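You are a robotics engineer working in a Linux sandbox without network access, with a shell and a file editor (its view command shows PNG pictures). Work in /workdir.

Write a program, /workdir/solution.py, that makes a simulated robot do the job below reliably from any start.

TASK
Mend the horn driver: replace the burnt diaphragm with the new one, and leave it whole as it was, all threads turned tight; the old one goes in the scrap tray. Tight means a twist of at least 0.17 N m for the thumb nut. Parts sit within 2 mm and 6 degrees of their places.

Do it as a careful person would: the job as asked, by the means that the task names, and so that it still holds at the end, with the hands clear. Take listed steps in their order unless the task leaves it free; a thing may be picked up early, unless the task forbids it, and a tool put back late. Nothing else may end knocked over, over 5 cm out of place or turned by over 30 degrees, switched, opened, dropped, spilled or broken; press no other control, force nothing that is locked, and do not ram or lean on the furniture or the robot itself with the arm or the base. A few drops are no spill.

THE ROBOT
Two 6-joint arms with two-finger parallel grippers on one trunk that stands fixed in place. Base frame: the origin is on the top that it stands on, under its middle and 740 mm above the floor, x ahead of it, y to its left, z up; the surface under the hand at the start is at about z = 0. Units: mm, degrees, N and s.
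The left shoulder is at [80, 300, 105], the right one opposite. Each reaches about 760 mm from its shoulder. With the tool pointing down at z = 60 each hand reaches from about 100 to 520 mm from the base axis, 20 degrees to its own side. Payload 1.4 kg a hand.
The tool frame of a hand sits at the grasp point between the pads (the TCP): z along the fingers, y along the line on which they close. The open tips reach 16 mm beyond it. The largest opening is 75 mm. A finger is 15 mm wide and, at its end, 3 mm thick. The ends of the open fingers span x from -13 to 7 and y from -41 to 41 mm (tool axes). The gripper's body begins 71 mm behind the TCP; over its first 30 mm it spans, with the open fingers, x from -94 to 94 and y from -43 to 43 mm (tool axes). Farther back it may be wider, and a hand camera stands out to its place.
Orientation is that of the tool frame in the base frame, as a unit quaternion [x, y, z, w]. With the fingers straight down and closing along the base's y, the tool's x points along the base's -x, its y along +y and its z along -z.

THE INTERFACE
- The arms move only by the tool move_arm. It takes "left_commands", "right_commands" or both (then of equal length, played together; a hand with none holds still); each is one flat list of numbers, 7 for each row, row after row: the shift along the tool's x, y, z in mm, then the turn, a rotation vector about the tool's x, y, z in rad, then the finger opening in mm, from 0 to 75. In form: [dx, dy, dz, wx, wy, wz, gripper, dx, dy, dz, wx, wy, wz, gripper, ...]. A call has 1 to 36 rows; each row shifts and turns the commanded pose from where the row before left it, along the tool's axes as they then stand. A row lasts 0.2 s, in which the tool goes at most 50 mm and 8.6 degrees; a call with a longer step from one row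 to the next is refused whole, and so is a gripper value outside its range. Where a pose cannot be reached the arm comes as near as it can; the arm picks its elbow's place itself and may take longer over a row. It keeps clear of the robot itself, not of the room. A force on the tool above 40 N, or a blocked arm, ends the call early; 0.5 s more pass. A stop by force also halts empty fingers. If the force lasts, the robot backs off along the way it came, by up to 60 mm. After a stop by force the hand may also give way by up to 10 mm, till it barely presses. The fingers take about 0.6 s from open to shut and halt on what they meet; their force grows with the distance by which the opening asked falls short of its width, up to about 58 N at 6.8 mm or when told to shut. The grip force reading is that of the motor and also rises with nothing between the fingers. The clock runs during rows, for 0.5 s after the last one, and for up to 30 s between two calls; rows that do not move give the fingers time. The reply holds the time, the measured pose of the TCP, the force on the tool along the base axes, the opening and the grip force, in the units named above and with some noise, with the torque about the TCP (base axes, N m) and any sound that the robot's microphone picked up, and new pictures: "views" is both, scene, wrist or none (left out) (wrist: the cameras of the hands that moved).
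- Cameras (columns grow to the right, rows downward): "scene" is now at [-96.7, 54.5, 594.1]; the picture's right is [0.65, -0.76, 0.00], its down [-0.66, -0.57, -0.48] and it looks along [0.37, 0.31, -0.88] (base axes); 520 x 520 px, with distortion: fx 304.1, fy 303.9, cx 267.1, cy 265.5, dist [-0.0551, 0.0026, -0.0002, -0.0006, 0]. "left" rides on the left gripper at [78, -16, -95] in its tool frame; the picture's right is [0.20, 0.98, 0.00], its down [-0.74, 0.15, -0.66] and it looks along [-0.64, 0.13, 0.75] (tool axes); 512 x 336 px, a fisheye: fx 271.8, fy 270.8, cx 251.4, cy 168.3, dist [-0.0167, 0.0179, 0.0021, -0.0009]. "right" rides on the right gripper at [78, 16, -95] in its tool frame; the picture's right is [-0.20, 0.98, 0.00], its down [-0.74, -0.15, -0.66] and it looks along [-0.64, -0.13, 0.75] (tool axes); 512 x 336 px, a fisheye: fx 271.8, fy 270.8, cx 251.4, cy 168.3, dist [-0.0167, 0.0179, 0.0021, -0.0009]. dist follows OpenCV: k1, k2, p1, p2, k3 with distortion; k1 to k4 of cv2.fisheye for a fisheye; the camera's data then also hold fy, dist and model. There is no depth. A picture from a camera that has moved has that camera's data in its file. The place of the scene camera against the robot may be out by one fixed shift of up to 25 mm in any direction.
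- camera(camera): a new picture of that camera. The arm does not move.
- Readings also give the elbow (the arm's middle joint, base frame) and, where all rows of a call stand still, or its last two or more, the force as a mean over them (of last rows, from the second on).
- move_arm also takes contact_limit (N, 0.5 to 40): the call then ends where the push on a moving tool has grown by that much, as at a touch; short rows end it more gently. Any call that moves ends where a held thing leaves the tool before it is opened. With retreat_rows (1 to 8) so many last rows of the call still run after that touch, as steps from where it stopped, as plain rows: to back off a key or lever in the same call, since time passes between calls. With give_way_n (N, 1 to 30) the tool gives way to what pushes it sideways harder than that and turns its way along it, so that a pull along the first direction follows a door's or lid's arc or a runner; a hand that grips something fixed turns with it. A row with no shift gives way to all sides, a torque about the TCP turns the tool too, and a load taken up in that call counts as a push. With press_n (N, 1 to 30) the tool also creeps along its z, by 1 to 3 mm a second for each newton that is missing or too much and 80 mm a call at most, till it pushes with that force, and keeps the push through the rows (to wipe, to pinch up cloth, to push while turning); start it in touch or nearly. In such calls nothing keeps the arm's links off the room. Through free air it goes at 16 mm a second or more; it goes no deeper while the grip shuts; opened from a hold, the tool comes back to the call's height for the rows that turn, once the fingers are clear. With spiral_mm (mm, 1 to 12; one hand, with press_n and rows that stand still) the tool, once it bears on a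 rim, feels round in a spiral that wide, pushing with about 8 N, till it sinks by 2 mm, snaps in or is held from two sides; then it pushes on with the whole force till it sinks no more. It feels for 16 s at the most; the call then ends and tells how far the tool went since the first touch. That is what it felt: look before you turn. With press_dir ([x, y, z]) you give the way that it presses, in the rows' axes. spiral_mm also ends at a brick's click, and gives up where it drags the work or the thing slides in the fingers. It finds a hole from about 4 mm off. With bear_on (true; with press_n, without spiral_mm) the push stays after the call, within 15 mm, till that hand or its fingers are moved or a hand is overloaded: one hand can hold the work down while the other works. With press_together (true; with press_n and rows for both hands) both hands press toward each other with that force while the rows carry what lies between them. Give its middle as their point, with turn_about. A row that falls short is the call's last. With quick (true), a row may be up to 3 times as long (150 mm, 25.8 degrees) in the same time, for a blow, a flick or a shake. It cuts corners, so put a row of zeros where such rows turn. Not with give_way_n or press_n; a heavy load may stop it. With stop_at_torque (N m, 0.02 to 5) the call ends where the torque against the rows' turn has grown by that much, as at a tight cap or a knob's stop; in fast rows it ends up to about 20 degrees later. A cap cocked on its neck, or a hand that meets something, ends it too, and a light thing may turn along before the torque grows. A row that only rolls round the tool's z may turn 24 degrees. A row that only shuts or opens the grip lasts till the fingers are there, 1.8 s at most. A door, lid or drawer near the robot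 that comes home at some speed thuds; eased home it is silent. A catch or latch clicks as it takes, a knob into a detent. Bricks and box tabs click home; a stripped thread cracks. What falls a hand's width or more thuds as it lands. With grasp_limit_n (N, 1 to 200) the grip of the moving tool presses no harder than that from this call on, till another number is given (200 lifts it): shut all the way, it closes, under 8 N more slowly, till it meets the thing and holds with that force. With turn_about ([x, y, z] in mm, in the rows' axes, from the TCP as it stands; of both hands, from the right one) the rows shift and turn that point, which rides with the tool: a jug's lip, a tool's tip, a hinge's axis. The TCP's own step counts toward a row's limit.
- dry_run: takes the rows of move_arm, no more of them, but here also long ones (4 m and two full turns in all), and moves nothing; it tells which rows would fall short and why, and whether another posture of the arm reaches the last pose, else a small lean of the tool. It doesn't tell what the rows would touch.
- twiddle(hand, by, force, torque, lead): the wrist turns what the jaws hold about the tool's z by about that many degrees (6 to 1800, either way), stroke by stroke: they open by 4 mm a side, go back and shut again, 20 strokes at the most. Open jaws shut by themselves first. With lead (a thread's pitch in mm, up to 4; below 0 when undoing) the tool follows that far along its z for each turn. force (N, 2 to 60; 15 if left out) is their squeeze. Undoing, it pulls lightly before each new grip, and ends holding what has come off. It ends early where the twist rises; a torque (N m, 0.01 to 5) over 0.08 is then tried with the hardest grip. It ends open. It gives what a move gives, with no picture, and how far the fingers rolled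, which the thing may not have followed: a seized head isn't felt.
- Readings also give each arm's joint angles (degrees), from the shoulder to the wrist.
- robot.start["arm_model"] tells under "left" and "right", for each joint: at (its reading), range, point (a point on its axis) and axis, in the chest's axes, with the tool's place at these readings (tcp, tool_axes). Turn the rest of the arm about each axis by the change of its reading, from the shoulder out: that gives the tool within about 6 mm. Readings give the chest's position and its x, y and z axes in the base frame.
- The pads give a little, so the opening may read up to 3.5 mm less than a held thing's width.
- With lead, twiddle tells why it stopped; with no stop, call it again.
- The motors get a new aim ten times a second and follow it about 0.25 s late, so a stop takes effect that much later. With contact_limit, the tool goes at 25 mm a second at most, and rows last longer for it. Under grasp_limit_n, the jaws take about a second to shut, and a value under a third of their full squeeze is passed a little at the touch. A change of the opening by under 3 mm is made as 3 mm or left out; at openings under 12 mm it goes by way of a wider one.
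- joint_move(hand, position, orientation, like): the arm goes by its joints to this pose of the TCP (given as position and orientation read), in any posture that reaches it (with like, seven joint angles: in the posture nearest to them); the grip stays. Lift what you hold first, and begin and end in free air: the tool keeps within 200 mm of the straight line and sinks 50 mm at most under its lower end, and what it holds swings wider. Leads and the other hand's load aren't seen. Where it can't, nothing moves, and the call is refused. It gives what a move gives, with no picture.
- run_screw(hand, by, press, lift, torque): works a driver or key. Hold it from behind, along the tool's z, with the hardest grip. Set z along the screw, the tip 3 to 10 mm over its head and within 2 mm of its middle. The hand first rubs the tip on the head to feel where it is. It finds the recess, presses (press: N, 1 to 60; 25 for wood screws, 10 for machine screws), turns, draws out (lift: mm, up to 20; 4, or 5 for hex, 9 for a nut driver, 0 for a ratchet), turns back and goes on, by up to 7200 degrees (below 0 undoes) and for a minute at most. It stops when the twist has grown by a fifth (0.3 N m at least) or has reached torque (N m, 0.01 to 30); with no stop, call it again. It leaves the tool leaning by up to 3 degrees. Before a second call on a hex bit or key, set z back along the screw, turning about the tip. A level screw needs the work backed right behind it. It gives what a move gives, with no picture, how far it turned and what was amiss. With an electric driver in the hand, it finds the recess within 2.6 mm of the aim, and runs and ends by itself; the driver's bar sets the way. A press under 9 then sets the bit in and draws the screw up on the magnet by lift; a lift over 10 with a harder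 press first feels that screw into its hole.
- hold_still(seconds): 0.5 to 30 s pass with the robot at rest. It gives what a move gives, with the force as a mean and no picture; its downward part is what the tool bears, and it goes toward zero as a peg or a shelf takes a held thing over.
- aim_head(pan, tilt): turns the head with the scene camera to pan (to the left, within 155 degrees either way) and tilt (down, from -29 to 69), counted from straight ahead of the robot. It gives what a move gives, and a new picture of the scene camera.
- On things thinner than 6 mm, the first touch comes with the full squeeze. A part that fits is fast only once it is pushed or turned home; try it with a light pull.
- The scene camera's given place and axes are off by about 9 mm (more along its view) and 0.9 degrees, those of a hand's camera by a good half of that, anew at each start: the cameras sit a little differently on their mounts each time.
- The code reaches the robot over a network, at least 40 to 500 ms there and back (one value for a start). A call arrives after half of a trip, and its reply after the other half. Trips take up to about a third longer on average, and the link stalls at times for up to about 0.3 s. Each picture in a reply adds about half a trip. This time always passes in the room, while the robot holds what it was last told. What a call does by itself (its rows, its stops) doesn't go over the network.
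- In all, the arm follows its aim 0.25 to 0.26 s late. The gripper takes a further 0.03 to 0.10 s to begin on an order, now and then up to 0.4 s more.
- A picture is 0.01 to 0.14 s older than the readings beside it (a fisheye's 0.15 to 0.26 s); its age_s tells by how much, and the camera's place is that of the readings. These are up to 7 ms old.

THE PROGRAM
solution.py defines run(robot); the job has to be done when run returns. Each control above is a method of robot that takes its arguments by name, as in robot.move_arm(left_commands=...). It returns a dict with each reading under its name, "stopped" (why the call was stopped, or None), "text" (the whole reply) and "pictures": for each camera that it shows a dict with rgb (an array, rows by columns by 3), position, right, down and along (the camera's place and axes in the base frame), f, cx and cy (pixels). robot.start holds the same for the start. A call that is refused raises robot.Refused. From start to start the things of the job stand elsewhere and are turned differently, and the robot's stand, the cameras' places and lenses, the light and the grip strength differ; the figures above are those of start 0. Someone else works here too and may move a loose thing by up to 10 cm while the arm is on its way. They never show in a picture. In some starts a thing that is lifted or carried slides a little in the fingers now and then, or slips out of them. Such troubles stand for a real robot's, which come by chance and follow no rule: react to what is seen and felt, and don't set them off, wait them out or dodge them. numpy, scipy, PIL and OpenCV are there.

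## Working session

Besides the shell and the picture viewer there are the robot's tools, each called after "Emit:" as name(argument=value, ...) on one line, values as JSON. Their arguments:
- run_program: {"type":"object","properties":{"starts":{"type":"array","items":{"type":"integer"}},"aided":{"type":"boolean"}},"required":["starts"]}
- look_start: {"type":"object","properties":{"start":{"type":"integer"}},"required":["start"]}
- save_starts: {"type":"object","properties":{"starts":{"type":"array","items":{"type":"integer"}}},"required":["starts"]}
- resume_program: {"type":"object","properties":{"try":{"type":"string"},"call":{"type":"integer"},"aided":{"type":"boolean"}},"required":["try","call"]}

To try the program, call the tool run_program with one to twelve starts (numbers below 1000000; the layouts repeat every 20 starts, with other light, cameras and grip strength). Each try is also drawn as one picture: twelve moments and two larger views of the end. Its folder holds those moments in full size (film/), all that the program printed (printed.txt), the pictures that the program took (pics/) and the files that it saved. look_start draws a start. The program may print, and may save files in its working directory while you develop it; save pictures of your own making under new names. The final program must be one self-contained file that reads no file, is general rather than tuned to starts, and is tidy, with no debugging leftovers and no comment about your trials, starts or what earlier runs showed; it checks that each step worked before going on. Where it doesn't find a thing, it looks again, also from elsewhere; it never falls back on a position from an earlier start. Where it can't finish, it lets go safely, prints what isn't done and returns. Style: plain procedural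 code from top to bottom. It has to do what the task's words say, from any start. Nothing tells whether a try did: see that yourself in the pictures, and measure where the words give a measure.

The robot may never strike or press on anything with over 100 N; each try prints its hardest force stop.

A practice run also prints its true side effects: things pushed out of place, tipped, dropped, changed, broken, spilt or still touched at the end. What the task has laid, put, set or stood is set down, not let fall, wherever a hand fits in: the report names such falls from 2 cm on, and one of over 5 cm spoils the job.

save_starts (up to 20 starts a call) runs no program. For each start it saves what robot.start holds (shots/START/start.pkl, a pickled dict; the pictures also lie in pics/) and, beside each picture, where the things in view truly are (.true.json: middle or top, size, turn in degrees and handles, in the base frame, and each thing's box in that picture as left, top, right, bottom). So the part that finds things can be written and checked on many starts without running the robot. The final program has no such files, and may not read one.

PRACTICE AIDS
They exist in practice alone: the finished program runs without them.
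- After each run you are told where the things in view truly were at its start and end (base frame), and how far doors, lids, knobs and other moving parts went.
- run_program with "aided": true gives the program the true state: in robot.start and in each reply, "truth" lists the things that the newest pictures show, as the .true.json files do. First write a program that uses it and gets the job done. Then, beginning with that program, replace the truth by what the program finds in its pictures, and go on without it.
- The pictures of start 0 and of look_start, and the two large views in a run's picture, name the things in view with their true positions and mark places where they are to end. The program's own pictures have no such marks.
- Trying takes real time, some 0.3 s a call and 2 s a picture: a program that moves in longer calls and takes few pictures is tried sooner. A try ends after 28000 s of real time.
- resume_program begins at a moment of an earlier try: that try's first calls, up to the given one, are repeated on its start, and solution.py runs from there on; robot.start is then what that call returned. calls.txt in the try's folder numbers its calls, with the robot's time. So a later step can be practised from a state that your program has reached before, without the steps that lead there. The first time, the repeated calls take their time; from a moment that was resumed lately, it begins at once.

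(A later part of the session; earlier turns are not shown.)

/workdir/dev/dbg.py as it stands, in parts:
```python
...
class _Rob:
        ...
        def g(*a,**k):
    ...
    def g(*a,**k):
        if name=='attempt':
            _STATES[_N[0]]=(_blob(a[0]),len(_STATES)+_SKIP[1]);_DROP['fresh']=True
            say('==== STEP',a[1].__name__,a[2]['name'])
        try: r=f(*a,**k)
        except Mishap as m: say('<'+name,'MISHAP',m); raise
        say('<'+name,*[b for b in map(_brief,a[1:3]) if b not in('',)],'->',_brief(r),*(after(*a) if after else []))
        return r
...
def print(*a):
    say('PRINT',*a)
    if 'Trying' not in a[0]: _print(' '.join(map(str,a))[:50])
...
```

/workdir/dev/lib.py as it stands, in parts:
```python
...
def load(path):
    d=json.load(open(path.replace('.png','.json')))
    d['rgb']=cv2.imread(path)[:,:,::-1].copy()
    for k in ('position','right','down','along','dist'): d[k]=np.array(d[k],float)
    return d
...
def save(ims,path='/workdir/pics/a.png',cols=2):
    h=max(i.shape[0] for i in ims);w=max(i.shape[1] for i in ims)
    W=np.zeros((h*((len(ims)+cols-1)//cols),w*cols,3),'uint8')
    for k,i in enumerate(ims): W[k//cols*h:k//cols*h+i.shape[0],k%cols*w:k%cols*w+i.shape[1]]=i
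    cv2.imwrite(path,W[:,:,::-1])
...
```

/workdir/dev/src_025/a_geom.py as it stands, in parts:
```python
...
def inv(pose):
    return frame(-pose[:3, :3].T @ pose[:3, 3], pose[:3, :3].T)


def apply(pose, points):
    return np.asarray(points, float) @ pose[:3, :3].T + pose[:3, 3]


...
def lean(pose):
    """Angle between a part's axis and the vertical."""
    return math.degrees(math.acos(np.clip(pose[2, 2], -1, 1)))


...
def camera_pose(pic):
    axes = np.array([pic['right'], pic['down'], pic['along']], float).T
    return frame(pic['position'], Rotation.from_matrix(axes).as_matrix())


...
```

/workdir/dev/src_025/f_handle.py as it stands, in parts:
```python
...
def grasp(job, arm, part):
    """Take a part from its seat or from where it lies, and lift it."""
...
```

```bash
cd /workdir && cat src/g_nuts.py src/z_main.py; cat dev/dbg.py
```

```text
# ---------------------------------------------------------------- the thumb nuts
# The wrist turns them stroke by stroke, at a height where the finger tips clear the cap's hub.

TURN_Z = 105.5
SWING = 105.0


def arc(job, nut, start, end):
    """Poses of the tool round a nut, from one twist of the wrist to another."""
    place = [*(job['driver'] @ nut['seat'])[:2, 3], TURN_Z]
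    twists = np.linspace(start, end, math.ceil(abs(end - start) / 23.5) + 1)
    return [upright(place, heading(job['arm'], place) + angle) for angle in twists]


def reach_round(job, nut, wrist):
    """Bring the open fingers down round a nut that is on its stud."""
    arm = job['arm']
    goal = arc(job, nut, wrist, wrist)[0]
    arm['grip'] = 38
    go_over(job, arm, goal[:3, 3], yaw_of(goal))
    see_driver(job)
    move(arm, raised(goal, 20), 2)
    measure_height(job, nut)
    move(arm, goal, 2, contact_limit=TOUCH)


def measure_height(job, nut):
    nut['seat'][2, 3] += see_seated(job, nut, [0.5, 0.5, 3, 0.5, 0.5, 0.1])[2, 3]
    nut['seat'][2, 3] = np.clip(nut['seat'][2, 3], HOME_Z, FREE_Z)


def swing_to(job, nut, wrist):
    """Open the fingers and turn them round the nut, without it."""
    arm = job['arm']
    arm['grip'] = 38
    for _ in range(3):
        poses = arc(job, nut, twist(arm, tool(arm)), wrist)
        if abs(twist(arm, tool(arm)) - wrist) < 8:
            move(arm, poses[-1], 2, 3)
            return
        rows = rows_along(arm, poses[1:], 50, 25, arm['meant'])
        if play(arm, still(1) + rows, quick=True, stop_at_torque=0.3):
            see_driver(job)
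            move(arm, arc(job, nut, twist(arm, tool(arm)), wrist)[0], 2, 3)
    raise Mishap('the fingers catch on something round the nut')


def stroke(job, nut, way, opening, limit):
    """Grip the nut and turn it, up (way 1) or down (-1). Tells whether the twist rose to the limit."""
    arm = job['arm']
    poses = arc(job, nut, -way * SWING, way * SWING)
    arm['grip'] = opening
    stopped = play(arm, still(1) + rows_along(arm, poses[1:], 50, 25), quick=True, stop_at_torque=limit)
    if reading(arm, 'finger_force') < 5 or reading(arm, 'width') < 20.5:
        raise Mishap('the fingers missed the nut')
    arm['meant'] = None if stopped else poses[-1]
    nut['seat'][2, 3] += (twist(arm, tool(arm)) + way * SWING) / THREAD * (FREE_Z - HOME_Z)
    return stopped


def comes_off(arm):
    """Pull lightly on the gripped nut; where it holds, ease off again."""
    before = tool(arm)[2, 3]
    for pull in (15, 5, 5, 5, 5):
        play(arm, [[0, 0, -pull / 2, 0, 0, 0]] * 2)
        if reading(arm, 'wrist_force')[2] < -6.5:
            break
        if tool(arm)[2, 3] - before > 6:
            return True
    play(arm, [[0, 0, 0.6 * abs(reading(arm, 'wrist_force')[2]), 0, 0, 0]] * 2)
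    return False


def unscrew(job, nut):
    arm = job['arm']
    reach_round(job, nut, -SWING)
    for count in range(24):
        swing_to(job, nut, -SWING)
        if count in (0, 2, 7) or count > 12:
            measure_height(job, nut)
            swing_to(job, nut, -SWING)
        near_home = nut['seat'][2, 3] < HOME_Z + 0.5
        last = nut['seat'][2, 3] > FREE_Z - 0.55
        stroke(job, nut, 1, 0 if near_home else 19 if last else 21, 0.7)
        if last:
            hold = inv(tool(arm)) @ job['driver'] @ frame([*nut['seat'][:2, 3], FREE_Z])
            hold[1, 3] = 0
            if comes_off(arm):
                arm.update(held=nut, hold=hold)
                nut.update(fitted=False, pose=tool(arm) @ hold)
                nut['seat'][2, 3] = FREE_Z
                see_held(arm, picture(arm))
                rise(arm)
                return
    raise Mishap('a thumb nut does not come off')


def start_thread(job, nut):
    """Set the nut on its stud and turn it until a light pull shows that it has caught."""
    arm = job['arm']
    pick_up(job, nut)
    nut['seat'][2, 3] = FREE_Z
    for _ in range(3):
        bring_to_seat(job, nut, SWING)
        axis = frame((tool(arm) @ arm['hold'])[:3, 3])
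        poses = [axis @ about_z(-angle) @ inv(axis) @ tool(arm) for angle in np.linspace(0, 2 * SWING, 16)[1:]]
        play(arm, rows_along(arm, poses, 50, 25), quick=True, stop_at_torque=0.25)
        if not comes_off(arm):
            arm['held'], nut['fitted'] = None, True
            nut['seat'][2, 3] -= 0.5
            set_grip(arm, 38)
            return
    set_aside(job, arm)
    raise Mishap('a thumb nut does not catch its thread')


def twist_felt(arm, count, idle=0.0):
    """Turn on in small steps until the twist is well over what counts as tight; gives the twists."""
    twists = []
    while len(twists) < count and (len(twists) < 2 or np.mean(twists[-2:]) < TIGHT + 0.1):
        play(arm, [[0, 0, 0, 0, 0, math.radians(4)]])
        twists.append(reading(arm, 'wrist_torque')[2] - idle)
    return twists


def run_down(job, nut):
    """Turn a nut, with the fingers round it, down to its seat."""
    for count in range(20):
        swing_to(job, nut, SWING)
        if count in (0, 5):
            measure_height(job, nut)
            swing_to(job, nut, SWING)
        if stroke(job, nut, -1, 20, 0.14) or nut['seat'][2, 3] < HOME_Z - 0.6:
            swing_to(job, nut, 50)
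            measure_height(job, nut)
            if nut['seat'][2, 3] < HOME_Z + 1.3:
                return
    raise Mishap('a thumb nut does not go down its stud')


def screw_on(job, nut, wrist=SWING):
    if nut['fitted']:
        reach_round(job, nut, wrist)
    else:
        start_thread(job, nut)
    if nut['seat'][2, 3] > HOME_Z + 1.3:
        run_down(job, nut)


def tighten(job, nut):
    """Turn on until the nut bears the twist, over and above the wrist's own friction."""
    arm = job['arm']
    screw_on(job, nut, 50)
    for _ in range(3):
        idle = np.mean(twist_felt(arm, 4)[1:])
        set_grip(arm, 0)
        twists = twist_felt(arm, 14, idle)
        set_grip(arm, 38)
        if np.mean(twists[-2:] if len(twists) < 14 else twists[-6:]) > TIGHT + 0.04:
            return
        run_down(job, nut)
    raise Mishap('a thumb nut does not get tight')


# ---------------------------------------------------------------- the job

def lay_out(job, part):
    """Have the new diaphragm within reach, and keep a place on the board for the cap."""
    within_reach(job, part)
    cap = job['cap']
    for spot in free_spots(job, cap, job['driver'][:3, 3], [job['arm']])[:1]:
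        cap['spot'] = spot


def take_off(job, part):
    if part['fitted'] and is_nut(part):
        unscrew(job, part)
    else:
        pick_up(job, part)
    set_aside(job, job['arm'])


def scrap(job, part):
    if not part['fitted'] and job['arm']['held'] is not part:
        arm = locate(job, part)
        place = middle_of(part, part['pose'])
        tray = tray_in(picture(arm), camera(arm), place, 120)
        if tray is not None and np.abs(apply(inv(tray), place)[:2]).max() < 32 and place[2] < TRAY['rim'] - 4:
            return
    if job['tray'] is None:
        find_tray(job)
    pick_up(job, part, 180)
    lay_in_tray(job)


def back_off(job):
    for arm in job['arms']:
        try:
            if not arm['held'] and arm['grip'] < 30:
                set_grip(arm, min(75, max(reading(arm, 'width') + 14, 38)))
            rise(arm)
            if arm['held'] and arm is not job['arm']:
                set_aside(job, arm, job['arms'])
        except Mishap:
            continue


def attempt(job, step, part):
    """Do a step; after a mishap back off, look again and go on from there."""
    for _ in range(10):
        try:
            if not job['driver seen']:
                find_driver(job)
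            step(job, part)
            return True
        except (Mishap, job['robot'].Refused) as mishap:
            print('Trying again:', mishap)
            back_off(job)
    return False


def finish(job):
    """Stand down whatever is still held and take the hands away."""
    for arm in job['arms']:
        try:
            if arm['held']:
                set_aside(job, arm)
            rise(arm)
            go_home(arm)
        except (Mishap, job['robot'].Refused) as mishap:
            print('The %s hand is not clear: %s' % (arm['name'], mishap))


def run(robot):
    job = new_job(robot)
    nuts = list(enumerate(job['nuts'], 1))
    steps = ([('find the driver and the new diaphragm', lay_out, job['new'])]
             + [('take off thumb nut %d' % number, take_off, nut) for number, nut in nuts]
             + [('take off the back cap', take_off, job['cap']),
                ('lay the burnt diaphragm in the scrap tray', scrap, job['burnt']),
                ('fit the new diaphragm', fit_part, job['new']),
                ('fit the back cap', fit_part, job['cap'])]
             + [('screw on thumb nut %d' % number, screw_on, nut) for number, nut in nuts[::-1]]
             + [('tighten thumb nut %d' % number, tighten, nut) for number, nut in nuts])
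    while steps and attempt(job, *steps[0][1:]):
        steps.pop(0)
    finish(job)
    print('Not done: ' + '; '.join(name for name, _, _ in steps) if steps else 'The horn driver is mended.')

# ======== DEBUG APPENDIX ========
import os as _os, pickle as _pickle, time as _time, traceback as _tb, copy as _copy, zlib as _zlib
_LOG=open('log.txt','w'); _N=[0]; _PICS={}; _SEEN=set(); _T0=_time.time(); _JOB=[None]; _STATES={}; _TRUE={}
def say(*a):
    _LOG.write('[%d] '%_N[0]+' '.join(str(np.round(x,2).tolist()) if isinstance(x,(np.ndarray,float,np.floating)) else str(x) for x in a)+'\n'); _LOG.flush()
_START=int((_os.getcwd().split('start')+['0'])[1] or 0) if 'start' in _os.getcwd() else 0
_RNG=np.random.default_rng(_START);_DROP={'armed':0,'left':0,'fresh':True};_LOOKS={}
def _blob(job):
    r=job['robot'];job['robot']=None
    for arm in job['arms']: arm['robot']=None;arm['reply']={k:v for k,v in arm['reply'].items() if k!='pictures'}
    b=_pickle.dumps(job);job['robot']=r
    for arm in job['arms']: arm['robot']=r
    return b
_travel=travel
def travel(arm,*a):
    if arm['held'] and _DROP['fresh'] and _START>=1000:
        _DROP['fresh']=False
        if _RNG.random()<DROPS.get(arm['held']['name'][:3],0): rise(arm);_DROP['armed']=float(reading(arm,'width'))
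    try: _travel(arm,*a)
    finally: _DROP['armed']=0
_part_in=part_in
def part_in(job,arm,part,middle,span):
    t=_time.process_time();r=_part_in(job,arm,part,middle,span)
    _LOOKS[_N[0]]=(_blob(job),arm['name'],[p is part for p in job['parts']].index(True),middle,span,job['robot'].truth,r,_time.process_time()-t)
    return r
_PARTS={};_see_part=see_part
def see_part(job,arm,part):
    b=_blob(job)
    try: _see_part(job,arm,part)
    finally: _PARTS[_N[0]]=(b,arm['name'],[p is part for p in job['parts']].index(True),job['robot'].truth)
class _Rob:
    def __init__(s,r): s._r=r; s.start=r.start; s.Refused=r.Refused; s.truth={}
    def __getattr__(s,n):
        if n.startswith('__'): raise AttributeError(n)
        f=getattr(s._r,n)
        def g(*a,**k):
            cut=False
            if n=='move_arm' and _DROP['armed']:
                key=[q for q in k if 'commands' in q][0];c=np.array(k[key]).reshape(-1,7)
                if len(c)>=4:
                    at=int(_RNG.integers(0,len(c)-1));c=np.vstack([c,c[-1:]*[0,0,0,0,0,0,1],c[-1:]*[0,0,0,0,0,0,1]])[:at+4];c[at:,6]=min(75,_DROP['armed']+7)
                    k=dict(k);k[key]=c[:36].ravel().tolist();cut=True;_DROP['armed']=0;_DROP['left']-=1
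            r=f(*a,**k)
            if cut: r=dict(r,stopped='FORCED: the held thing left the tool')
            if n=='dry_run': return r
            _N[0]+=1
            h='right' if 'right_commands' in k or k.get('hand')=='right' else 'left'
            o={a:b for a,b in k.items() if 'commands' not in a}
            extra=[l for l in r['text'].split('\n') if l and not l.startswith(('left_','right_','chest','head','time_s','left joints','right joints'))]
            c=np.array(k.get(h+'_commands',[0]*7)).reshape(-1,7)
            say('  .',n[:4],h[0],len(c),np.round(c[:,:3].sum(0),1),int(np.degrees(c[:,5].sum())),'g%d'%c[-1,6],' '.join('%s=%s'%(a[:5],b) for a,b in o.items()),'t',r.get('time_s'),r.get(h+'_position'),'F',r.get(h+'_wrist_force'),'M',r.get(h+'_wrist_torque'),'w',r.get(h+'_width'),r.get(h+'_finger_force'),'j',(r.get(h+'_joint angles') or [0]*7)[4::2],r['stopped'] or '',' | '.join(extra)[:400])
            if any(w in ' '.join(extra).lower() for w in ('sound','thud','crack','heard')) or (r['stopped'] and 'torque' not in r['stopped']): say('!!',r['stopped'],' | '.join(extra)[:300])
            if c[-1,6]==0 and n=='move_arm' and r[h+'_finger_force']<3 and r[h+'_width']>15: say('!! DIP',r[h+'_width'],r[h+'_finger_force'],'t',r['time_s'])
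            for p in r.get('pictures',{}).values():
                p['call']=_N[0];_PICS.setdefault(_N[0],[p,[]])
            if r.get('truth'):
                s.truth=r['truth']
                now={'%s %d,%d,%d t%s y%d'%(t['name'][:8],*t['centre'],t.get('tilt'),t.get('yaw')) for t in r['truth'] if any(w in t['name'] for w in ('nut','cap','diaph','magnet')) or t['name']=='scrap tray'}
                if now-_SEEN: say('  truth',sorted(now-_SEEN))
                _SEEN.clear(); _SEEN.update(now)
            return r
        return g
_fit=fit
def fit(pic,shape,guess,slack,search=0,covers=(),pivot=(0,0,0),spin=0):
    pose,q=_fit(pic,shape,guess,slack,search,covers,pivot,spin)
    e=_PICS.setdefault(pic.get('call',0),[None,[]]);e[0]={k:v for k,v in pic.items() if k not in('tone','edges')};e[1].append((shape,guess,pose,q,list(covers),slack,search,pivot,spin))
    d=inv(guess)@pose
    say('  fit n=%d'%len(shape),'q',q,'d',np.round(apply(d,pivot)-pivot,1),np.round(turn_of(d[:3,:3]),1))
    return pose,q
def _brief(x):
    if isinstance(x,dict): return x.get('name','') if 'name' in x else ''
    if isinstance(x,np.ndarray) and x.shape==(4,4): return '%s/%s'%(np.round(x[:3,3],1).tolist(),int(lean(x)))
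    if isinstance(x,(np.ndarray,float,np.floating)): return np.round(x,2).tolist()
    if isinstance(x,(list,tuple)): return [_brief(v) for v in x][:16]
    return getattr(x,'__name__',x)
def _trace(name,after=None):
    f=globals().get(name)
    if not f: return
    def g(*a,**k):
        if name=='attempt':
            _STATES[_N[0]]=(_blob(a[0]),len(_STATES)+_SKIP[1]);_DROP['fresh']=True
            say('==== STEP',a[1].__name__,a[2]['name'])
        try: r=f(*a,**k)
        except Mishap as m: say('<'+name,'MISHAP',m); raise
        say('<'+name,*[b for b in map(_brief,a[1:3]) if b not in('',)],'->',_brief(r),*(after(*a) if after else []))
        return r
    globals()[name]=g
_SKIP=[0,0]
for _n in ('attempt','find_driver','locate','part_in','free_spot','put_down','bring_to_seat','tighten','twist_felt','comes_off','tray_in','see_seated','lower','best_release','slide_in'): _trace(_n)
_trace('calibrate',lambda arm:[arm['name'],arm['calibrated'],arm['mount'][:3,3]])
_trace('measure_height',lambda job,nut:[nut['seat'][2,3]])
_trace('take_hold',lambda arm,*a:[arm['hold'][:3,3],'pitch',pitch(arm['hold']),'tcp',tool(arm)[:3,3]])
_trace('let_go',lambda arm:[arm['hold'][:3,3],'tcp',tool(arm)[:3,3]])
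_grasp=grasp
def grasp(job,arm,part):
    if not part['fitted']: say('grasp',arm['name'],part['name'],_brief(part['pose']),'grip',_brief(best_grip(job,arm,part,part['pose'])))
    _grasp(job,arm,part)
_held=see_held
def see_held(arm,pic):
    h=arm['hold'];r=_held(arm,pic)
    if r and (gap(h,arm['hold'])[0]>.6 or gap(h,arm['hold'])[1]>1.5): say('hold',_brief(arm['hold']))
    return r
_sd=see_driver
def see_driver(job,*a,**k):
    r=_sd(job,*a,**k);arm=job['arm']
    if arm['held']:
        rel=inv(job['driver']@arm['held']['seat'])@tool(arm)@arm['hold'];say('  rel',np.round(rel[:3,3],1),'Fz',reading(arm,'wrist_force')[2],'tilt %.1f'%lean(rel),'yaw %.1f'%turn_of(rel[:3,:3])[2])
    return r
_print=print
def print(*a):
    say('PRINT',*a)
    if 'Trying' not in a[0]: _print(' '.join(map(str,a))[:50])
_run=run
def run(robot):
    try:
        rob=_Rob(robot)
        if RESUME:
            global new_job,attempt
            blob,k=_pickle.load(open('/workdir/runs/%s/states.pkl'%RESUME[0],'rb'))[RESUME[1]];job=_pickle.loads(blob);job['robot']=rob;_N[0]=RESUME[1];_SKIP[:]=k,k
            for arm in job['arms']: arm['robot']=rob
            new_job=lambda r:job;_att=attempt
            def attempt(*a):
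                if _SKIP[0]: _SKIP[0]-=1;return True
                return _att(*a)
            if 'experiment' in globals(): return experiment(job)
        _run(rob)
    except Exception: _print(_tb.format_exc()[-900:]); say(_tb.format_exc())
    finally:
        say('real time',_time.time()-_T0);_pickle.dump(_STATES,open('states.pkl','wb'));_pickle.dump(_LOOKS,open('looks.pkl','wb'));_pickle.dump(_PARTS,open('parts.pkl','wb'))
        for e in _PICS.values():
            e[0]={k:v for k,v in e[0].items() if k not in('tone','edges')}
        _pickle.dump(_PICS,open('fits.pkl','wb'))
DROPS={'thu':.4,'bac':.3,'bur':.3,'new':.3}
```

```bash
cd /workdir && ls runs | tail -15; python3 - <<'E'
import re,glob
for f in sorted(glob.glob('runs/02[345]_*/log.txt')):
    L=open(f).read().split('\n');n=0;out=[]
    for i,l in enumerate(L):
        m=re.search(r"\. move \w (\d+) (\[[^\]]*\]) (-?\d+) g(\d+) (.*?) t [\d.]+ (\[[^\]]*\]) F (\[[^\]]*\])",l)
        if m:
            F=eval(m.group(7))
            if F[2]>9: out.append('%s:%s:%.0f'%(l.split(']')[0][1:],m.group(5)[:5],F[2]))
    print(f[5:-8],len(out),' '.join(out[:14]))
E
```

```text
024_start1027
024_start1028
024_start1029
025_start1030
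025_start1031
025_start1032
025_start1033
025_start1034
025_start1035
025_start1036
025_start1037
025_start1038
025_start1039
025_start1044
025_start1046
023_start1000 0 
023_start1002 0 
023_start1005 17 110::15 111::18 112::21 113::21 257:conta:9 258:conta:12 259:grasp:12 260:views:10 394:conta:9 395:conta:12 396:conta:10 397:views:10 398:conta:12 399:conta:12
023_start1007 0 
023_start1011 2 155:conta:9 156:conta:11
023_start48 3 45::10 46::11 47::13
023_start49 7 307:conta:10 308:conta:11 324:conta:10 325:conta:12 326:conta:12 327:grasp:12 328:views:13
023_start50 0 
024_start1020 0 
024_start1021 0 
024_start1022 0 
024_start1023 8 599:conta:9 600:conta:11 601:views:11 602:conta:10 603:conta:11 604:conta:12 605:grasp:12 606:views:13
024_start1024 20 155:conta:11 156:conta:16 157:conta:19 158:conta:21 159:views:22 160:conta:24 161:conta:27 162:conta:28 163:grasp:28 164:grasp:28 176:conta:12 177:conta:16 178:conta:19 179:conta:24
024_start1025 0 
024_start1026 5 69::11 400:conta:10 401:conta:10 498:conta:10 499:views:9
024_start1027 24 86::10 87::10 89:views:9 92::10 94::9 135::11 136::11 137::10 138:views:10 139::10 140::9 141::10 142:views:10 143::10
024_start1028 0 
024_start1029 1 464:quick:9
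025_start1030 0 
025_start1031 0 
025_start1032 28 194:conta:10 195:conta:13 196:conta:17 197:conta:19 198:views:18 199:conta:21 200:conta:24 201:conta:24 202:grasp:24 203:views:24 932:conta:10 933:conta:10 934:conta:13 935:conta:15
025_start1033 8 583:conta:10 584:conta:13 585:views:14 586:conta:16 587:conta:18 588:conta:19 589:grasp:20 590:views:19
025_start1034 0 
025_start1035 41 106::15 107::18 108::23 109::26 110:views:26 120::13 121::23 122::31 123::37 132::13 133::24 134::29 135::37 144::11
025_start1036 0 
025_start1037 1 438:conta:10
025_start1038 0 
025_start1039 0 
025_start1044 8 219:conta:9 220:views:10 221:conta:11 222:conta:14 223:conta:14 224:grasp:14 225:views:14 837:conta:10
025_start1046 10 58::10 59::13 60::16 61::15 62::15 71:views:9 73::12 74::13 75::15 76::16
```

```bash
cd /workdir && cat /tmp/h5.py; echo ------; cat /tmp/h6.py; echo ------; cat dev/looks.py; echo -----; cat dev/sum.sh; echo ----; cat dev/rec.py
```

```text
exec(open('/workdir/dev/looks.py').read())
import time
def show(job,arm,part,pose):
    g=best_grip(job,arm,part,pose)
    if not g: return None
    h=gripping(part,pose,*g);return (int(g[1]),int(g[2]),'p%d'%pitch(inv(h)@pose),'wx%d'%apply(h,WRIST)[0],np.round(station(arm,h)[:2]).tolist())
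c=[c for c in cases('024_start1025') if c['call']==171][0]
job,arm,part=c['job'],c['arm'],c['part'];print('fence',arm['fence'])
for P in ([491,188,0],[470,300,0],[430,400,16],[400,450,16]):
    print(P,[show(job,arm,part,pose) for pose in postures(part,np.array(P,float),90,60)],'up',show(job,arm,part,postures(part,np.array(P,float),0,60)[0]))
c=[c for c in cases('024_start1023') if c['call']==548][0]
job,arm,part=c['job'],c['arm'],c['part'];print('fence',arm['fence'],show(job,arm,part,c['res']))
part['pose']=c['res']
for name,g in (('across',gripping(part,part['pose'],2,180,0)),('ends',gripping(part,part['pose'],2,90,0)),('47',gripping(part,part['pose'],2,180,-42)),('132',gripping(part,part['pose'],2,0,-42))):
    arm['held']=part;arm['hold']=inv(g)@part['pose'];out=[]
    for spot in free_spots(job,part,g[:3,3],[arm])[:8]:
        h=best_release(job,arm,spot);out.append((np.round(spot[:2,3]).astype(int).tolist(),None if h is None else (int(lean(h)),int(apply(h,WRIST)[0]))))
    print(name,int(pitch(arm['hold'])),out)
------
exec(open('/workdir/dev/looks.py').read())
import time
for run,call in (('024_start1023',548),('024_start1020',199),('024_start1021',335)):
  c=[c for c in cases(run) if c['call']==call][0]
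  job,arm,part=c['job'],c['arm'],c['part'];part['pose']=c['res'];F=arm['fence']
  for name,g in (('across',gripping(part,part['pose'],2,180,0)),('ends',gripping(part,part['pose'],2,90,0)),('ends2',gripping(part,part['pose'],2,270,0)),('47',gripping(part,part['pose'],2,180,-42)),('132',gripping(part,part['pose'],2,0,-42))):
    arm['held']=part;arm['hold']=inv(g)@part['pose'];res=[]
    for fence in (F,999):
        arm['fence']=fence;res.append(''.join('.' if best_release(job,arm,spot) is None else 'x' for spot in free_spots(job,part,g[:3,3],[arm])))
    print(run[-4:],name,int(pitch(arm['hold'])),res)
------
exec(open('/workdir/dev/lib.py').read())
def cases(pattern='021_*',name='thumb nut'):
    for d in sorted(glob.glob('/workdir/runs/'+pattern)):
        if not os.path.exists(d+'/looks.pkl'): continue
        L=pickle.load(open(d+'/looks.pkl','rb'));F=pickle.load(open(d+'/fits.pkl','rb'))
        for call,(blob,hand,k,middle,span,truth,res,cpu) in sorted(L.items()):
            job=pickle.loads(blob);part=job['parts'][k]
            if part['name']!=name: continue
            for a in job['arms']: a.setdefault('fence',job['board'][0][job['board'][1]>0][:,0].max()+5);a['robot']=type('R',(),{'dry_run':lambda s,**k:{'text':''}})()
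            job['burnt']['colour']='brown'
            arm=[a for a in job['arms'] if a['name']==hand][0]
            pic=dict(F[call][0],mount=arm['mount'],width=float(reading(arm,'width')))
            yield dict(run=os.path.basename(d),call=call,job=job,arm=arm,part=part,pic=pic,middle=middle,span=span,truth=[t for t in truth if name.split()[-1] in t['name']],res=res,view=camera(arm))
-----
#!/bin/bash
# usage: sum.sh RUNNUMBER : one short block per start
for d in /workdir/runs/$1_*; do echo "== $(basename $d) $(tail -1 $d/log.txt | cut -c1-30) slides $(grep -c 'slide_in.*True' $d/log.txt)/$(grep -c 'slide_in' $d/log.txt) twists $(grep 'twist_felt 14' $d/log.txt | sed 's/.*, \(.*\), \(.*\)\]/\1,\2/' | tr '\n' ' ')"
grep -E "PRINT Try|PRINT Not|PRINT The .* hand|!! |Traceback" $d/log.txt | sed 's/PRINT Trying again: //; s/stopped in row [0-9]* (\([lr]\)[a-z]* hand):/\1/; s/; the commanded pose is now the measured one//; s/|.*//' | cut -c1-90 | head -${2:-8}; done
----
# rec.py RUN [from to]: high-level story of the recoveries
import sys,re
a=sys.argv[1:];lo,hi=(int(a[1]),int(a[2])) if len(a)>1 else (0,1e9)
on=len(a)>1;out=[];last=None;want=False
for l in open(f'/workdir/runs/{a[0]}/log.txt'):
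    m=re.match(r'\[(\d+)\] (.*)',l.rstrip())
    if not m: continue
    n,t=int(m[1]),m[2].replace(', ',',').replace('thumb nut','nut').replace('thumb nu','nut').replace(' diaphragm','')
    if t.startswith('==== STEP') and len(a)==1: on=False
    if t.startswith('PRINT Try'): on=True
    if t.startswith('  truth'):
        last=t[8:]
        if want and lo<=n<=hi: out.append('%d T%s'%(n,last));want=False
        continue
    if 'left the tool' in t and t.startswith('!!'): want=True;continue
    if not on or not lo<=n<=hi or t.startswith('  ') or 'MISHAP' in t or t.startswith(('<locate','<lower','<let_go','<best_release','<comes','<measure','<see_seated','hold','<twist')): continue
    t=re.sub(r'(-?\d+)\.\d+',r'\1',t).replace('PRINT Trying again: ','** ').replace('left ','').replace(' -> ','>')
    t=re.sub(r'<take_hold .*?None (\S+) pitch (\d+).*',r'hold p\2',t);t=re.sub(r'<put_down \S+','put',t).replace('<part_in','in')
    if t.startswith('put'): t+=' T'+last
    out.append('%d %s'%(n,t[:90]))
res=[]
for o in out:
    if res and o.endswith('>None') and o.split(' ',1)[1].startswith('in') and res[-1].rstrip('.').endswith('>None'): res[-1]+='.'
    else: res.append(o)
print(' | '.join(res))
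```

```bash
cd /workdir && cat dev/log.sh; W=170 dev/log.sh 023_start48 42 50 | grep -v fit; echo; W=170 dev/log.sh 025_start1046 54 64 | grep -v fit; echo;  W=170 dev/log.sh 024_start1026 67 71 | grep -v fit
```

```text
#!/bin/bash
# usage: log.sh RUN [from to]  (high-level lines; with from/to all lines of those calls)
f=/workdir/runs/$1/log.txt
if [ -z "$2" ]; then grep -v "^\[[0-9]*\]   " $f | cut -c1-${W:-170}; else awk -F'[][]' -v a=$2 -v b=$3 '$2>=a && $2<=b' $f | sed 's/, /,/g' | cut -c1-${W:-190}; fi
[42]   . move r 1 [0.0,0.0,0.0] 0 g0 views=wrist t 52.1 [267.6,-26.0,52.5] F [-2.4,-0.3,2.3] M [0.2,-0.25,0.07] w 43.9 6.4 j [67.0,-20.0]  
[43]   . move r 1 [0.6,1.8,6.3] 0 g0  t 53.1 [267.3,-25.6,52.2] F [0.5,-1.4,6.5] M [0.44,-0.35,-0.01] w 43.9 6.8 j [66.9,-19.9]  
[44]   . move r 1 [0.9,1.3,6.0] 0 g0  t 53.9 [267.3,-25.1,51.7] F [-1.2,-1.6,8.4] M [0.65,-0.49,0.1] w 43.9 6.1 j [66.3,-19.9]  
[44]   truth ['new diap 264,-19,36 t1 y135']
[45]   . move r 1 [1.4,1.2,5.5] 0 g0  t 54.7 [267.2,-24.4,51.0] F [-1.5,-0.4,10.1] M [0.86,-0.6,0.08] w 43.9 6.2 j [65.8,-19.8]  
[45]   truth ['new diap 265,-18,35 t1 y135']
[46]   . move r 1 [-0.0,-0.0,2.0] 0 g0  t 55.5 [267.0,-24.1,50.7] F [-2.0,-0.2,11.2] M [0.85,-0.63,0.06] w 43.9 6.8 j [65.5,-19.7]  
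[47]   . move r 1 [0.0,-0.0,2.0] 0 g0  t 56.3 [266.9,-24.0,50.6] F [-1.3,-0.8,12.9] M [0.91,-0.65,0.11] w 43.9 5.6 j [65.5,-19.7]  
[47] <lower [265.1,-24.9,39.7]/179 2 -> 12.42
[48]   . move r 5 [0.4,1.1,-82.9] 0 g0  t 58.0 [264.9,-28.9,110.5] F [-1.1,-3.3,-1.9] M [-0.01,0.01,0.01] w 43.9 6.4 j [83.1,-19.5]  
[48]   truth ['new diap 261,-22,93 t3 y135']
[49]   . move r 1 [-3.9,0.1,-23.4] 0 g0  t 58.8 [267.4,-23.3,127.5] F [-2.6,-2.8,-2.0] M [0.02,0.01,-0.02] w 43.9 6.7 j [85.5,-19.5]  
[49]   truth ['new diap 265,-17,111 t1 y135']
[49] <put_down [265.0,-25.0,39.6]/179 False -> False
[49] <best_release right [291.8,-24.9,16.0]/0 -> [291.7,-25.1,39.7]/179
[50]   . move r 16 [-19.2,-10.3,-3.4] 104 g0  t 62.6 [290.9,-22.2,132.3] F [3.3,2.8,1.9] M [-0.03,0.03,-0.02] w 43.9 6.6 j [83.3,72.8]  
[50]   truth ['new diap 289,-18,117 t1 y31']

[54]   . move r 1 [3.4,2.7,3.4] 0 g0  t 90.2 [241.3,-4.9,55.9] F [0.7,1.9,7.7] M [0.39,-0.48,0.0] w 43.8 9.9 j [64.4,-15.1]  
[54]   truth ['new diap 247,-14,41 t1 y17','thumb nu 313,154,86 t0 y-90']
[55]   . move r 1 [3.3,2.3,2.9] 0 g0  t 91.3 [240.4,-5.5,55.7] F [0.4,1.0,7.6] M [0.52,-0.59,0.02] w 43.8 10.0 j [64.5,-15.0]  
[55]   truth ['new diap 247,-14,40 t1 y17']
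[56]   . move r 1 [2.4,1.5,2.7] 0 g0  t 92.3 [240.2,-5.8,55.4] F [-1.9,-0.4,8.5] M [0.56,-0.63,-0.02] w 43.8 10.2 j [64.5,-15.0]  
[57]   . move r 1 [0.0,0.0,0.0] 0 g0 views=wrist t 93.4 [240.2,-5.7,55.4] F [-1.3,-0.2,7.5] M [0.49,-0.56,-0.02] w 43.8 10.1 j [64.5,-15.0]  
[58]   . move r 1 [2.4,1.3,4.6] 0 g0  t 94.7 [239.9,-5.3,55.2] F [0.5,0.6,9.8] M [0.68,-0.75,0.07] w 43.8 10.9 j [64.4,-15.0]  
[59]   . move r 1 [2.7,0.9,4.4] 0 g0  t 95.7 [239.9,-5.5,54.8] F [-0.4,-0.5,12.7] M [0.79,-0.91,0.02] w 43.8 10.1 j [64.4,-15.0]  
[60]   . move r 1 [2.5,1.0,4.0] 0 g0  t 96.9 [239.9,-5.5,54.3] F [-2.2,-0.9,15.5] M [0.96,-1.1,0.08] w 43.8 10.6 j [64.0,-15.0]  
[60]   truth ['new diap 247,-13,40 t1 y17']
[61]   . move r 1 [0.1,-0.0,2.0] 0 g0  t 97.9 [239.8,-5.4,54.2] F [-1.3,-0.6,14.6] M [0.9,-1.02,0.07] w 43.8 10.0 j [64.0,-15.0]  
[62]   . move r 1 [0.1,-0.0,2.0] 0 g0  t 99.0 [239.9,-5.3,54.1] F [-0.1,0.5,15.4] M [0.92,-1.12,0.1] w 43.8 10.4 j [63.9,-15.0]  
[62] <lower [238.3,-7.6,38.8]/178 2 -> 15.31
[63]   . move r 4 [1.1,-0.4,-80.9] 0 g0  t 100.6 [231.5,-19.8,102.5] F [-2.5,-4.3,-0.9] M [0.01,-0.02,-0.02] w 43.8 9.9 j [84.4,-15.3]  
[63]   truth ['new diap 236,-28,88 t10 y15']
[64]   . move r 2 [-10.3,-3.4,-33.8] 0 g0  t 101.8 [239.4,-9.8,127.2] F [0.9,-0.5,-1.1] M [-0.01,0.03,0.0] w 43.8 10.4 j [84.5,-15.1]  
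[64]   truth ['new diap 245,-19,111 t5 y16']
[64] <put_down right [238.3,-7.4,38.9]/178 -> False
[64] <best_release right [262.2,-13.1,16.0]/0 -> [262.3,-13.6,38.8]/178

[67]   . move r 1 [0.4,-0.1,4.4] 0 g0  t 102.2 [255.8,-4.4,55.6] F [-4.0,-3.0,8.1] M [0.63,-0.52,0.06] w 43.7 10.4 j [63.7,-16.8]  
[68]   . move r 1 [0.1,0.0,2.0] 0 g0  t 103.1 [255.8,-4.4,55.5] F [-3.2,-0.8,8.9] M [0.62,-0.58,0.11] w 43.7 10.0 j [63.7,-16.8]  
[69]   . move r 1 [0.1,0.0,2.0] 0 g0  t 104.1 [255.9,-4.4,55.4] F [-3.0,-0.7,10.7] M [0.72,-0.61,0.1] w 43.7 10.2 j [63.7,-16.8]  
[69] <lower [261.6,-13.7,36.5]/179 2 -> 16.03
[70]   . move r 5 [-2.4,-0.3,-82.5] 0 g0  t 105.9 [255.1,-7.6,113.7] F [-0.9,-1.6,-1.5] M [0.04,0.02,0.01] w 43.8 10.8 j [79.6,-16.9]  
[70]   truth ['new diap 260,-15,100 t178 y154']
[71]   . move r 1 [-2.2,0.5,-24.2] 0 g0  t 106.9 [256.7,-3.6,131.0] F [1.0,1.0,-1.1] M [-0.02,0.03,0.04] w 43.8 10.4 j [82.3,-16.6]  
[71]   truth ['new diap 262,-11,117 t179 y154']
[71] <put_down right [261.6,-13.7,36.5]/179 -> False
[71] <best_release right [286.0,-15.6,16.0]/0 -> [285.3,-14.7,36.5]/179
```

```bash
cd /workdir && ls runs/025_start1046/film | head -30; python3 -c "
from PIL import Image
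im=Image.open('start0/pics/000_scene.png');print(im.size)
import glob
f=sorted(glob.glob('runs/025_start1046/film/*'));print(Image.open(f[0]).size)"; grep -c . runs/025_start1046/calls.txt; sed -n 58,62p runs/025_start1046/calls.txt | cut -c1-150
```

```text
00_0s.png
01_41s.png
02_88s.png
03_175s.png
04_279s.png
05_431s.png
06_598s.png
07_737s.png
08_907s.png
09_1239s.png
10_1523s.png
11_1843s.png
(520, 520)
(640, 400)
1486
58 94.7 s move_arm
59 95.7 s move_arm
60 96.9 s move_arm
61 97.9 s move_arm
62 99.0 s move_arm
```

```bash
cd /workdir && python3 -c "
from PIL import Image
a=Image.open('runs/025_start1046/film/02_88s.png').resize((1280,800),Image.LANCZOS);a.save('pics/a.png')"
```

```text
(no output)
```

View /workdir/pics/a.png

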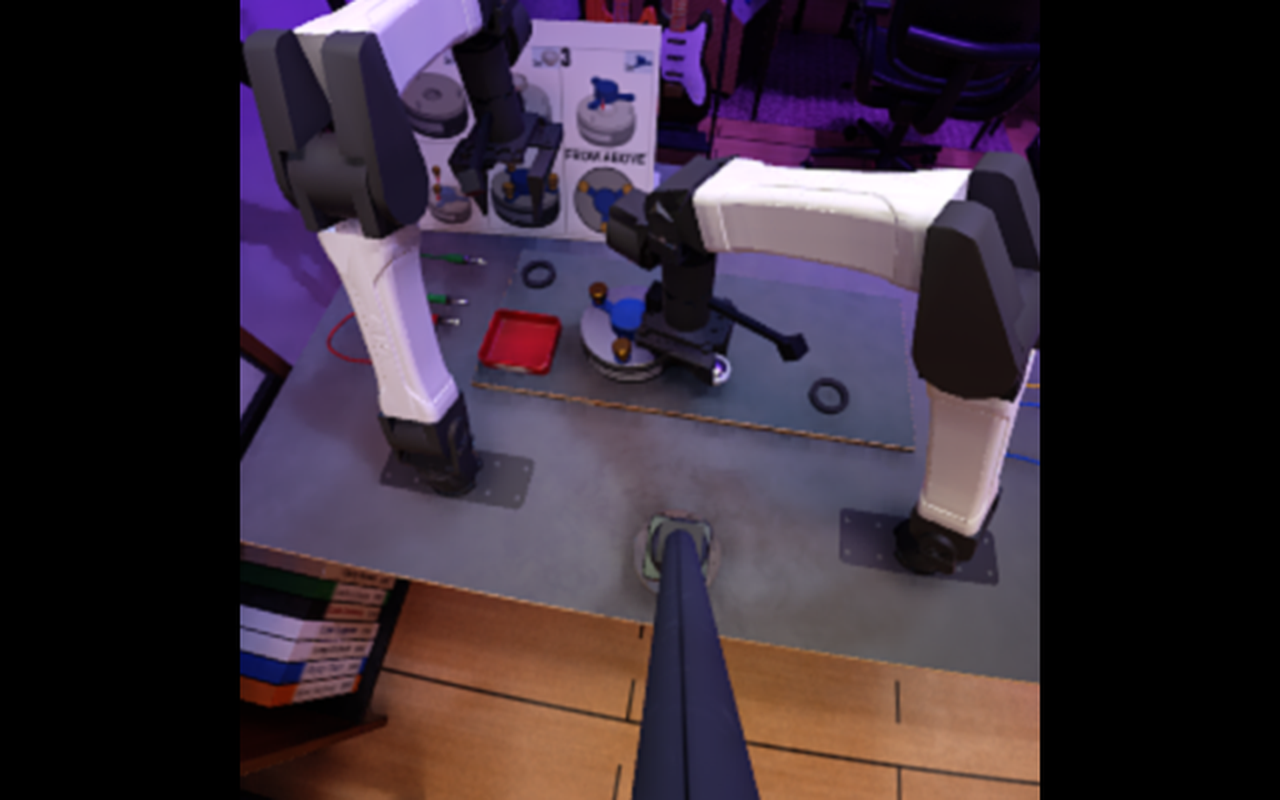

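```bash
cd /workdir && cat dev/lib.py | head -30; cat > /tmp/k1.py <<'E'
exec(open('/workdir/dev/lib.py').read())
for run,call in (('025_start1046',57),('023_start48',42),('024_start1026',64),('024_start1026',65),('024_start1026',66)):
    F=pickle.load(open('/workdir/runs/%s/fits.pkl'%run,'rb'))
    if call not in F: continue
    pic=F[call][0]
    if 'mount' not in pic: continue
    T=camera_pose(pic)@inv(pic['mount'])
    print(run,call,np.round(T[:3,3],1),'lean',round(lean(T),1),'nut top in tool',np.round(apply(inv(T),[313,56.5,99.2]),1),'hub',np.round(apply(inv(T),[285,105,91]),1))
E
python3 /tmp/k1.py; W=200 dev/log.sh 025_start1046 48 53 | cut -c1-200
```

```text
import glob,pickle,json,sys,os
for f in sorted(glob.glob('/workdir/src/[a-x]_*.py')): exec(open(f).read())
def load(path):
    d=json.load(open(path.replace('.png','.json')))
    d['rgb']=cv2.imread(path)[:,:,::-1].copy()
    for k in ('position','right','down','along','dist'): d[k]=np.array(d[k],float)
    return d
def nominal(hand):
    s=1 if hand=='left' else -1
    R=np.array([[s*.2031,.9791,0],[-.7383,s*.1532,-.6569],[-.6432,s*.1334,.754]]).T
    return frame([78,-16*s,-95.5],Rotation.from_matrix(R).as_matrix())
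def draw(pic,uvs,scale=3,crop=None,gamma=.7,text=None):
    im=(255*(pic['rgb']/255.)**gamma).astype('uint8')
    im=cv2.resize(im,None,fx=scale,fy=scale,interpolation=cv2.INTER_CUBIC)
    for uv,col in uvs:
        for u,v in np.asarray(uv).reshape(-1,2):
            if abs(u)<2000 and abs(v)<2000: cv2.circle(im,(int(((u+.5)*scale-.5)*8),int(((v+.5)*scale-.5)*8)),6,col,-1,cv2.LINE_AA,3)
    if crop: im=np.ascontiguousarray(im[int(crop[1]*scale):int(crop[3]*scale),int(crop[0]*scale):int(crop[2]*scale)])
    if text: cv2.putText(im,text,(4,14),0,.5,(255,255,0),1,cv2.LINE_AA)
    return im
def save(ims,path='/workdir/pics/a.png',cols=2):
    h=max(i.shape[0] for i in ims);w=max(i.shape[1] for i in ims)
    W=np.zeros((h*((len(ims)+cols-1)//cols),w*cols,3),'uint8')
    for k,i in enumerate(ims): W[k//cols*h:k//cols*h+i.shape[0],k%cols*w:k%cols*w+i.shape[1]]=i
    cv2.imwrite(path,W[:,:,::-1])
def over(pic,shape,pose,covers=()): return project(pic,apply(pose,visible_outline(pic,shape,pose,covers)[0]))
def ba(data,mk,G,keys,iters=4,reach=2):
    """data: list of [pic, pose, covers]; refine geometry G[keys] and the poses."""
    from scipy.optimize import least_squares
    for it in range(iters):
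025_start1046 57 [236.6  -9.7  64.1] lean 178.6 nut top in tool [-84.4 -56.6 -33.6] hub [-123.9  -17.2  -24.2]
023_start48 42 [269.9 -17.2  43. ] lean 178.3 nut top in tool [-81.3 -20.8 -58.3] hub [-120.9   18.7  -49.9]
024_start1026 64 [259.6  -1.   54. ] lean 177.3 nut top in tool [-71.1 -37.7 -41.5] hub [-110.5    1.8  -32.2]
[48]   . move r 2 [0.0,0.0,0.0] 0 g0 grasp=8 t 81.3 [264.3,-137.4,42.5] F [0.0,-1.0,-0.1] M [0.01,0.03,0.01] w 43.8 10.3 j [57.3,-5.4]  
[48]   truth ['new diap 268,-144,28 t2 y-14']
[48] <take_hold new diaphragm [263.7,-137.2,19.3]/1 -> None [0.22,-0.2,23.19] pitch 1.05 tcp [264.3,-137.4,42.5]
[49]   . move r 1 [0.0,0.0,0.0] 0 g0 views=wrist t 82.3 [264.4,-137.3,42.6] F [-0.2,-0.3,-0.6] M [-0.02,0.01,0.0] w 43.8 9.7 j [57.3,-5.4]  
[49]   fit n=4 q 0.65 d [0.3,0.2,0.3] [0.4,0.6,-0.0]
[50]   . move r 5 [0.1,-0.2,-92.4] 0 g0  t 84.4 [265.6,-136.7,131.8] F [0.9,-0.4,-2.2] M [0.01,-0.01,0.0] w 43.8 10.6 j [77.6,-5.6]  
[50]   truth ['new diap 269,-142,117 t2 y-14']
[50] <best_release right [238.2,-7.1,16.0]/0 -> [238.3,-7.4,38.9]/178
[51]   . move r 6 [-94.4,88.2,-3.3] -29 g0  t 86.5 [239.9,-8.5,141.0] F [-1.1,-3.7,-2.3] M [-0.01,-0.01,-0.02] w 43.8 10.3 j [83.6,-14.0]  
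[51]   truth ['new diap 246,-16,125 t1 y16']
[52]   . move r 4 [0.7,1.7,88.1] 0 g0  t 88.2 [240.6,-5.5,58.0] F [-0.8,-1.6,1.6] M [0.06,-0.09,-0.04] w 43.8 10.4 j [66.4,-15.1]  
[52]   truth ['driver b 271,105,79 t0 y-90','new diap 246,-15,43 t3 y17']
[53]   . move r 1 [2.4,1.7,5.1] 0 g0  t 89.2 [241.7,-4.9,56.4] F [0.2,1.8,6.7] M [0.34,-0.42,-0.01] w 43.8 10.8 j [64.9,-15.1]  
[53]   truth ['new diap 247,-14,41 t2 y17']
```

```bash
cd /workdir && python3 - <<'E'
import re,glob,math
for f in sorted(glob.glob('runs/02[1345]_*/log.txt')):
    L=open(f).read().split('\n');g=None
    for i,l in enumerate(L):
        m=re.search(r"\] grasp (\w+) (\w+) \w+ (\S+ \S+ \S+) grip \[(\d), ([-\d.]+), ([-\d.]+)\]",l)
        if m: g=(m.group(2),m.group(3),int(float(m.group(5)))%360,round(float(m.group(6))))
        if '==== STEP' in l: g=None
        m=re.search(r"\. move \w (\d+) (\[[^\]]*\]) (-?\d+) g0 grasp.*? t [\d.]+ (\[[^\]]*\]) F (\[[^\]]*\]) M (\[[^\]]*\])",l)
        if m and g:
            F=eval(m.group(5));M=eval(m.group(6));P=eval(m.group(4))
            if abs(g[3])>10: print(f[5:8],f[14:-8],l.split(']')[0][1:],g[0],g[1].split('/')[1],'a',g[2],'t',g[3],'z',P[2],'Fz',F[2],'lever',round(1000*math.hypot(*M[:2])/max(F[2],1)))
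            g=None
E
```

```text
021 1000 279 thumb 90 a 180 t -42 z 34.2 Fz 0.5 lever 32
021 1000 367 back 12 a 312 t 12 z 98.6 Fz 0.8 lever 36
021 1000 447 new 36 a 180 t -36 z 29.2 Fz 0.7 lever 14
021 1000 464 new 13 a 37 t -14 z 43.5 Fz 1.4 lever 16
021 1011 185 thumb 2 a 45 t -20 z 95.2 Fz 6.8 lever 72
021 1011 237 thumb 1 a 45 t -20 z 99.8 Fz -0.6 lever 50
021 1011 421 thumb 86 a 180 t -42 z 20.9 Fz 0.8 lever 41
023 1002 274 thumb 88 a 270 t -20 z 40.3 Fz 2.0 lever 39
023 1002 306 thumb 89 a 180 t -42 z 34.4 Fz -0.8 lever 63
023 1005 101 thumb 177 a 205 t -42 z 23.7 Fz -0.1 lever 41
023 1005 210 thumb 92 a 90 t 20 z 34.2 Fz 0.1 lever 10
023 1005 259 thumb 90 a 0 t 42 z 39.1 Fz 11.6 lever 87
023 1005 401 thumb 88 a 0 t 42 z 34.7 Fz 12.7 lever 115
023 1011 182 thumb 89 a 180 t -42 z 34.7 Fz 1.9 lever 26
023 49 327 thumb 90 a 0 t 42 z 34.5 Fz 11.6 lever 128
024 1020 137 thumb 179 a 92 t -42 z 34.4 Fz 2.1 lever 7
024 1020 192 thumb 91 a 270 t 20 z 38.3 Fz -0.9 lever 51
024 1020 208 thumb 89 a 180 t -42 z 32.8 Fz 2.8 lever 18
024 1020 409 new 157 a 177 t 20 z 34.0 Fz 3.3 lever 33
024 1020 445 new 88 a 180 t -42 z 49.9 Fz 0.6 lever 30
024 1021 126 thumb 90 a 180 t -42 z 36.3 Fz 1.3 lever 24
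024 1021 357 thumb 89 a 180 t -42 z 34.2 Fz 2.3 lever 28
024 1021 713 thumb 91 a 180 t -42 z 38.0 Fz 0.3 lever 14
024 1022 364 back 15 a 359 t 15 z 105.0 Fz 1.1 lever 86
024 1023 282 burnt 16 a 244 t 16 z 90.1 Fz 0.4 lever 20
024 1023 605 thumb 88 a 0 t 42 z 43.9 Fz 12.1 lever 118
024 1024 163 thumb 89 a 0 t 42 z 39.6 Fz 28.4 lever 112
024 1024 184 thumb 88 a 0 t 42 z 38.1 Fz 27.4 lever 99
024 1026 147 thumb 89 a 0 t 42 z 39.5 Fz 0.5 lever 22
024 1026 467 burnt 159 a 226 t 20 z 60.7 Fz 0.4 lever 36
024 1028 647 thumb 90 a 180 t -42 z 37.3 Fz -0.4 lever 28
024 1029 301 back 36 a 0 t 37 z 59.2 Fz 0.9 lever 64
025 1030 67 thumb 0 a 45 t -42 z 36.3 Fz 1.7 lever 24
025 1030 413 back 47 a 0 t 42 z 73.4 Fz 0.5 lever 42
025 1031 280 back 15 a 31 t 15 z 98.9 Fz 1.2 lever 19
025 1031 430 burnt 147 a 345 t -20 z 48.1 Fz 1.6 lever 9
025 1032 235 thumb 89 a 180 t -42 z 36.5 Fz 1.4 lever 51
025 1032 496 back 12 a 328 t 13 z 95.6 Fz 3.0 lever 5
025 1032 940 thumb 90 a 0 t 42 z 34.3 Fz 21.3 lever 111
025 1032 962 thumb 90 a 0 t 42 z 32.5 Fz 13.6 lever 116
025 1033 495 thumb 179 a 96 t -42 z 37.9 Fz 1.6 lever 35
025 1033 589 thumb 92 a 0 t 42 z 34.9 Fz 20.3 lever 102
025 1034 148 thumb 91 a 180 t -42 z 45.7 Fz 0.3 lever 22
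025 1034 381 burnt 154 a 25 t -20 z 58.9 Fz 1.7 lever 58
025 1037 439 thumb 179 a 104 t 42 z 39.3 Fz 9.0 lever 122
025 1037 456 thumb 178 a 233 t -42 z 38.7 Fz 0.6 lever 67
025 1037 531 thumb 89 a 180 t -42 z 32.7 Fz 1.6 lever 14
025 1038 163 thumb 91 a 180 t -42 z 29.7 Fz -0.1 lever 36
025 1044 58 thumb 90 a 0 t -20 z 94.2 Fz 0.7 lever 32
025 1044 82 thumb 90 a 0 t 42 z 41.2 Fz 6.5 lever 130
025 1044 224 thumb 90 a 0 t 42 z 40.8 Fz 13.7 lever 116
025 1044 671 thumb 91 a 0 t 42 z 42.2 Fz 2.4 lever 111
025 1044 838 thumb 89 a 0 t 42 z 40.8 Fz 8.3 lever 98
025 1046 354 burnt 158 a 212 t -20 z 48.7 Fz -0.4 lever 45
```

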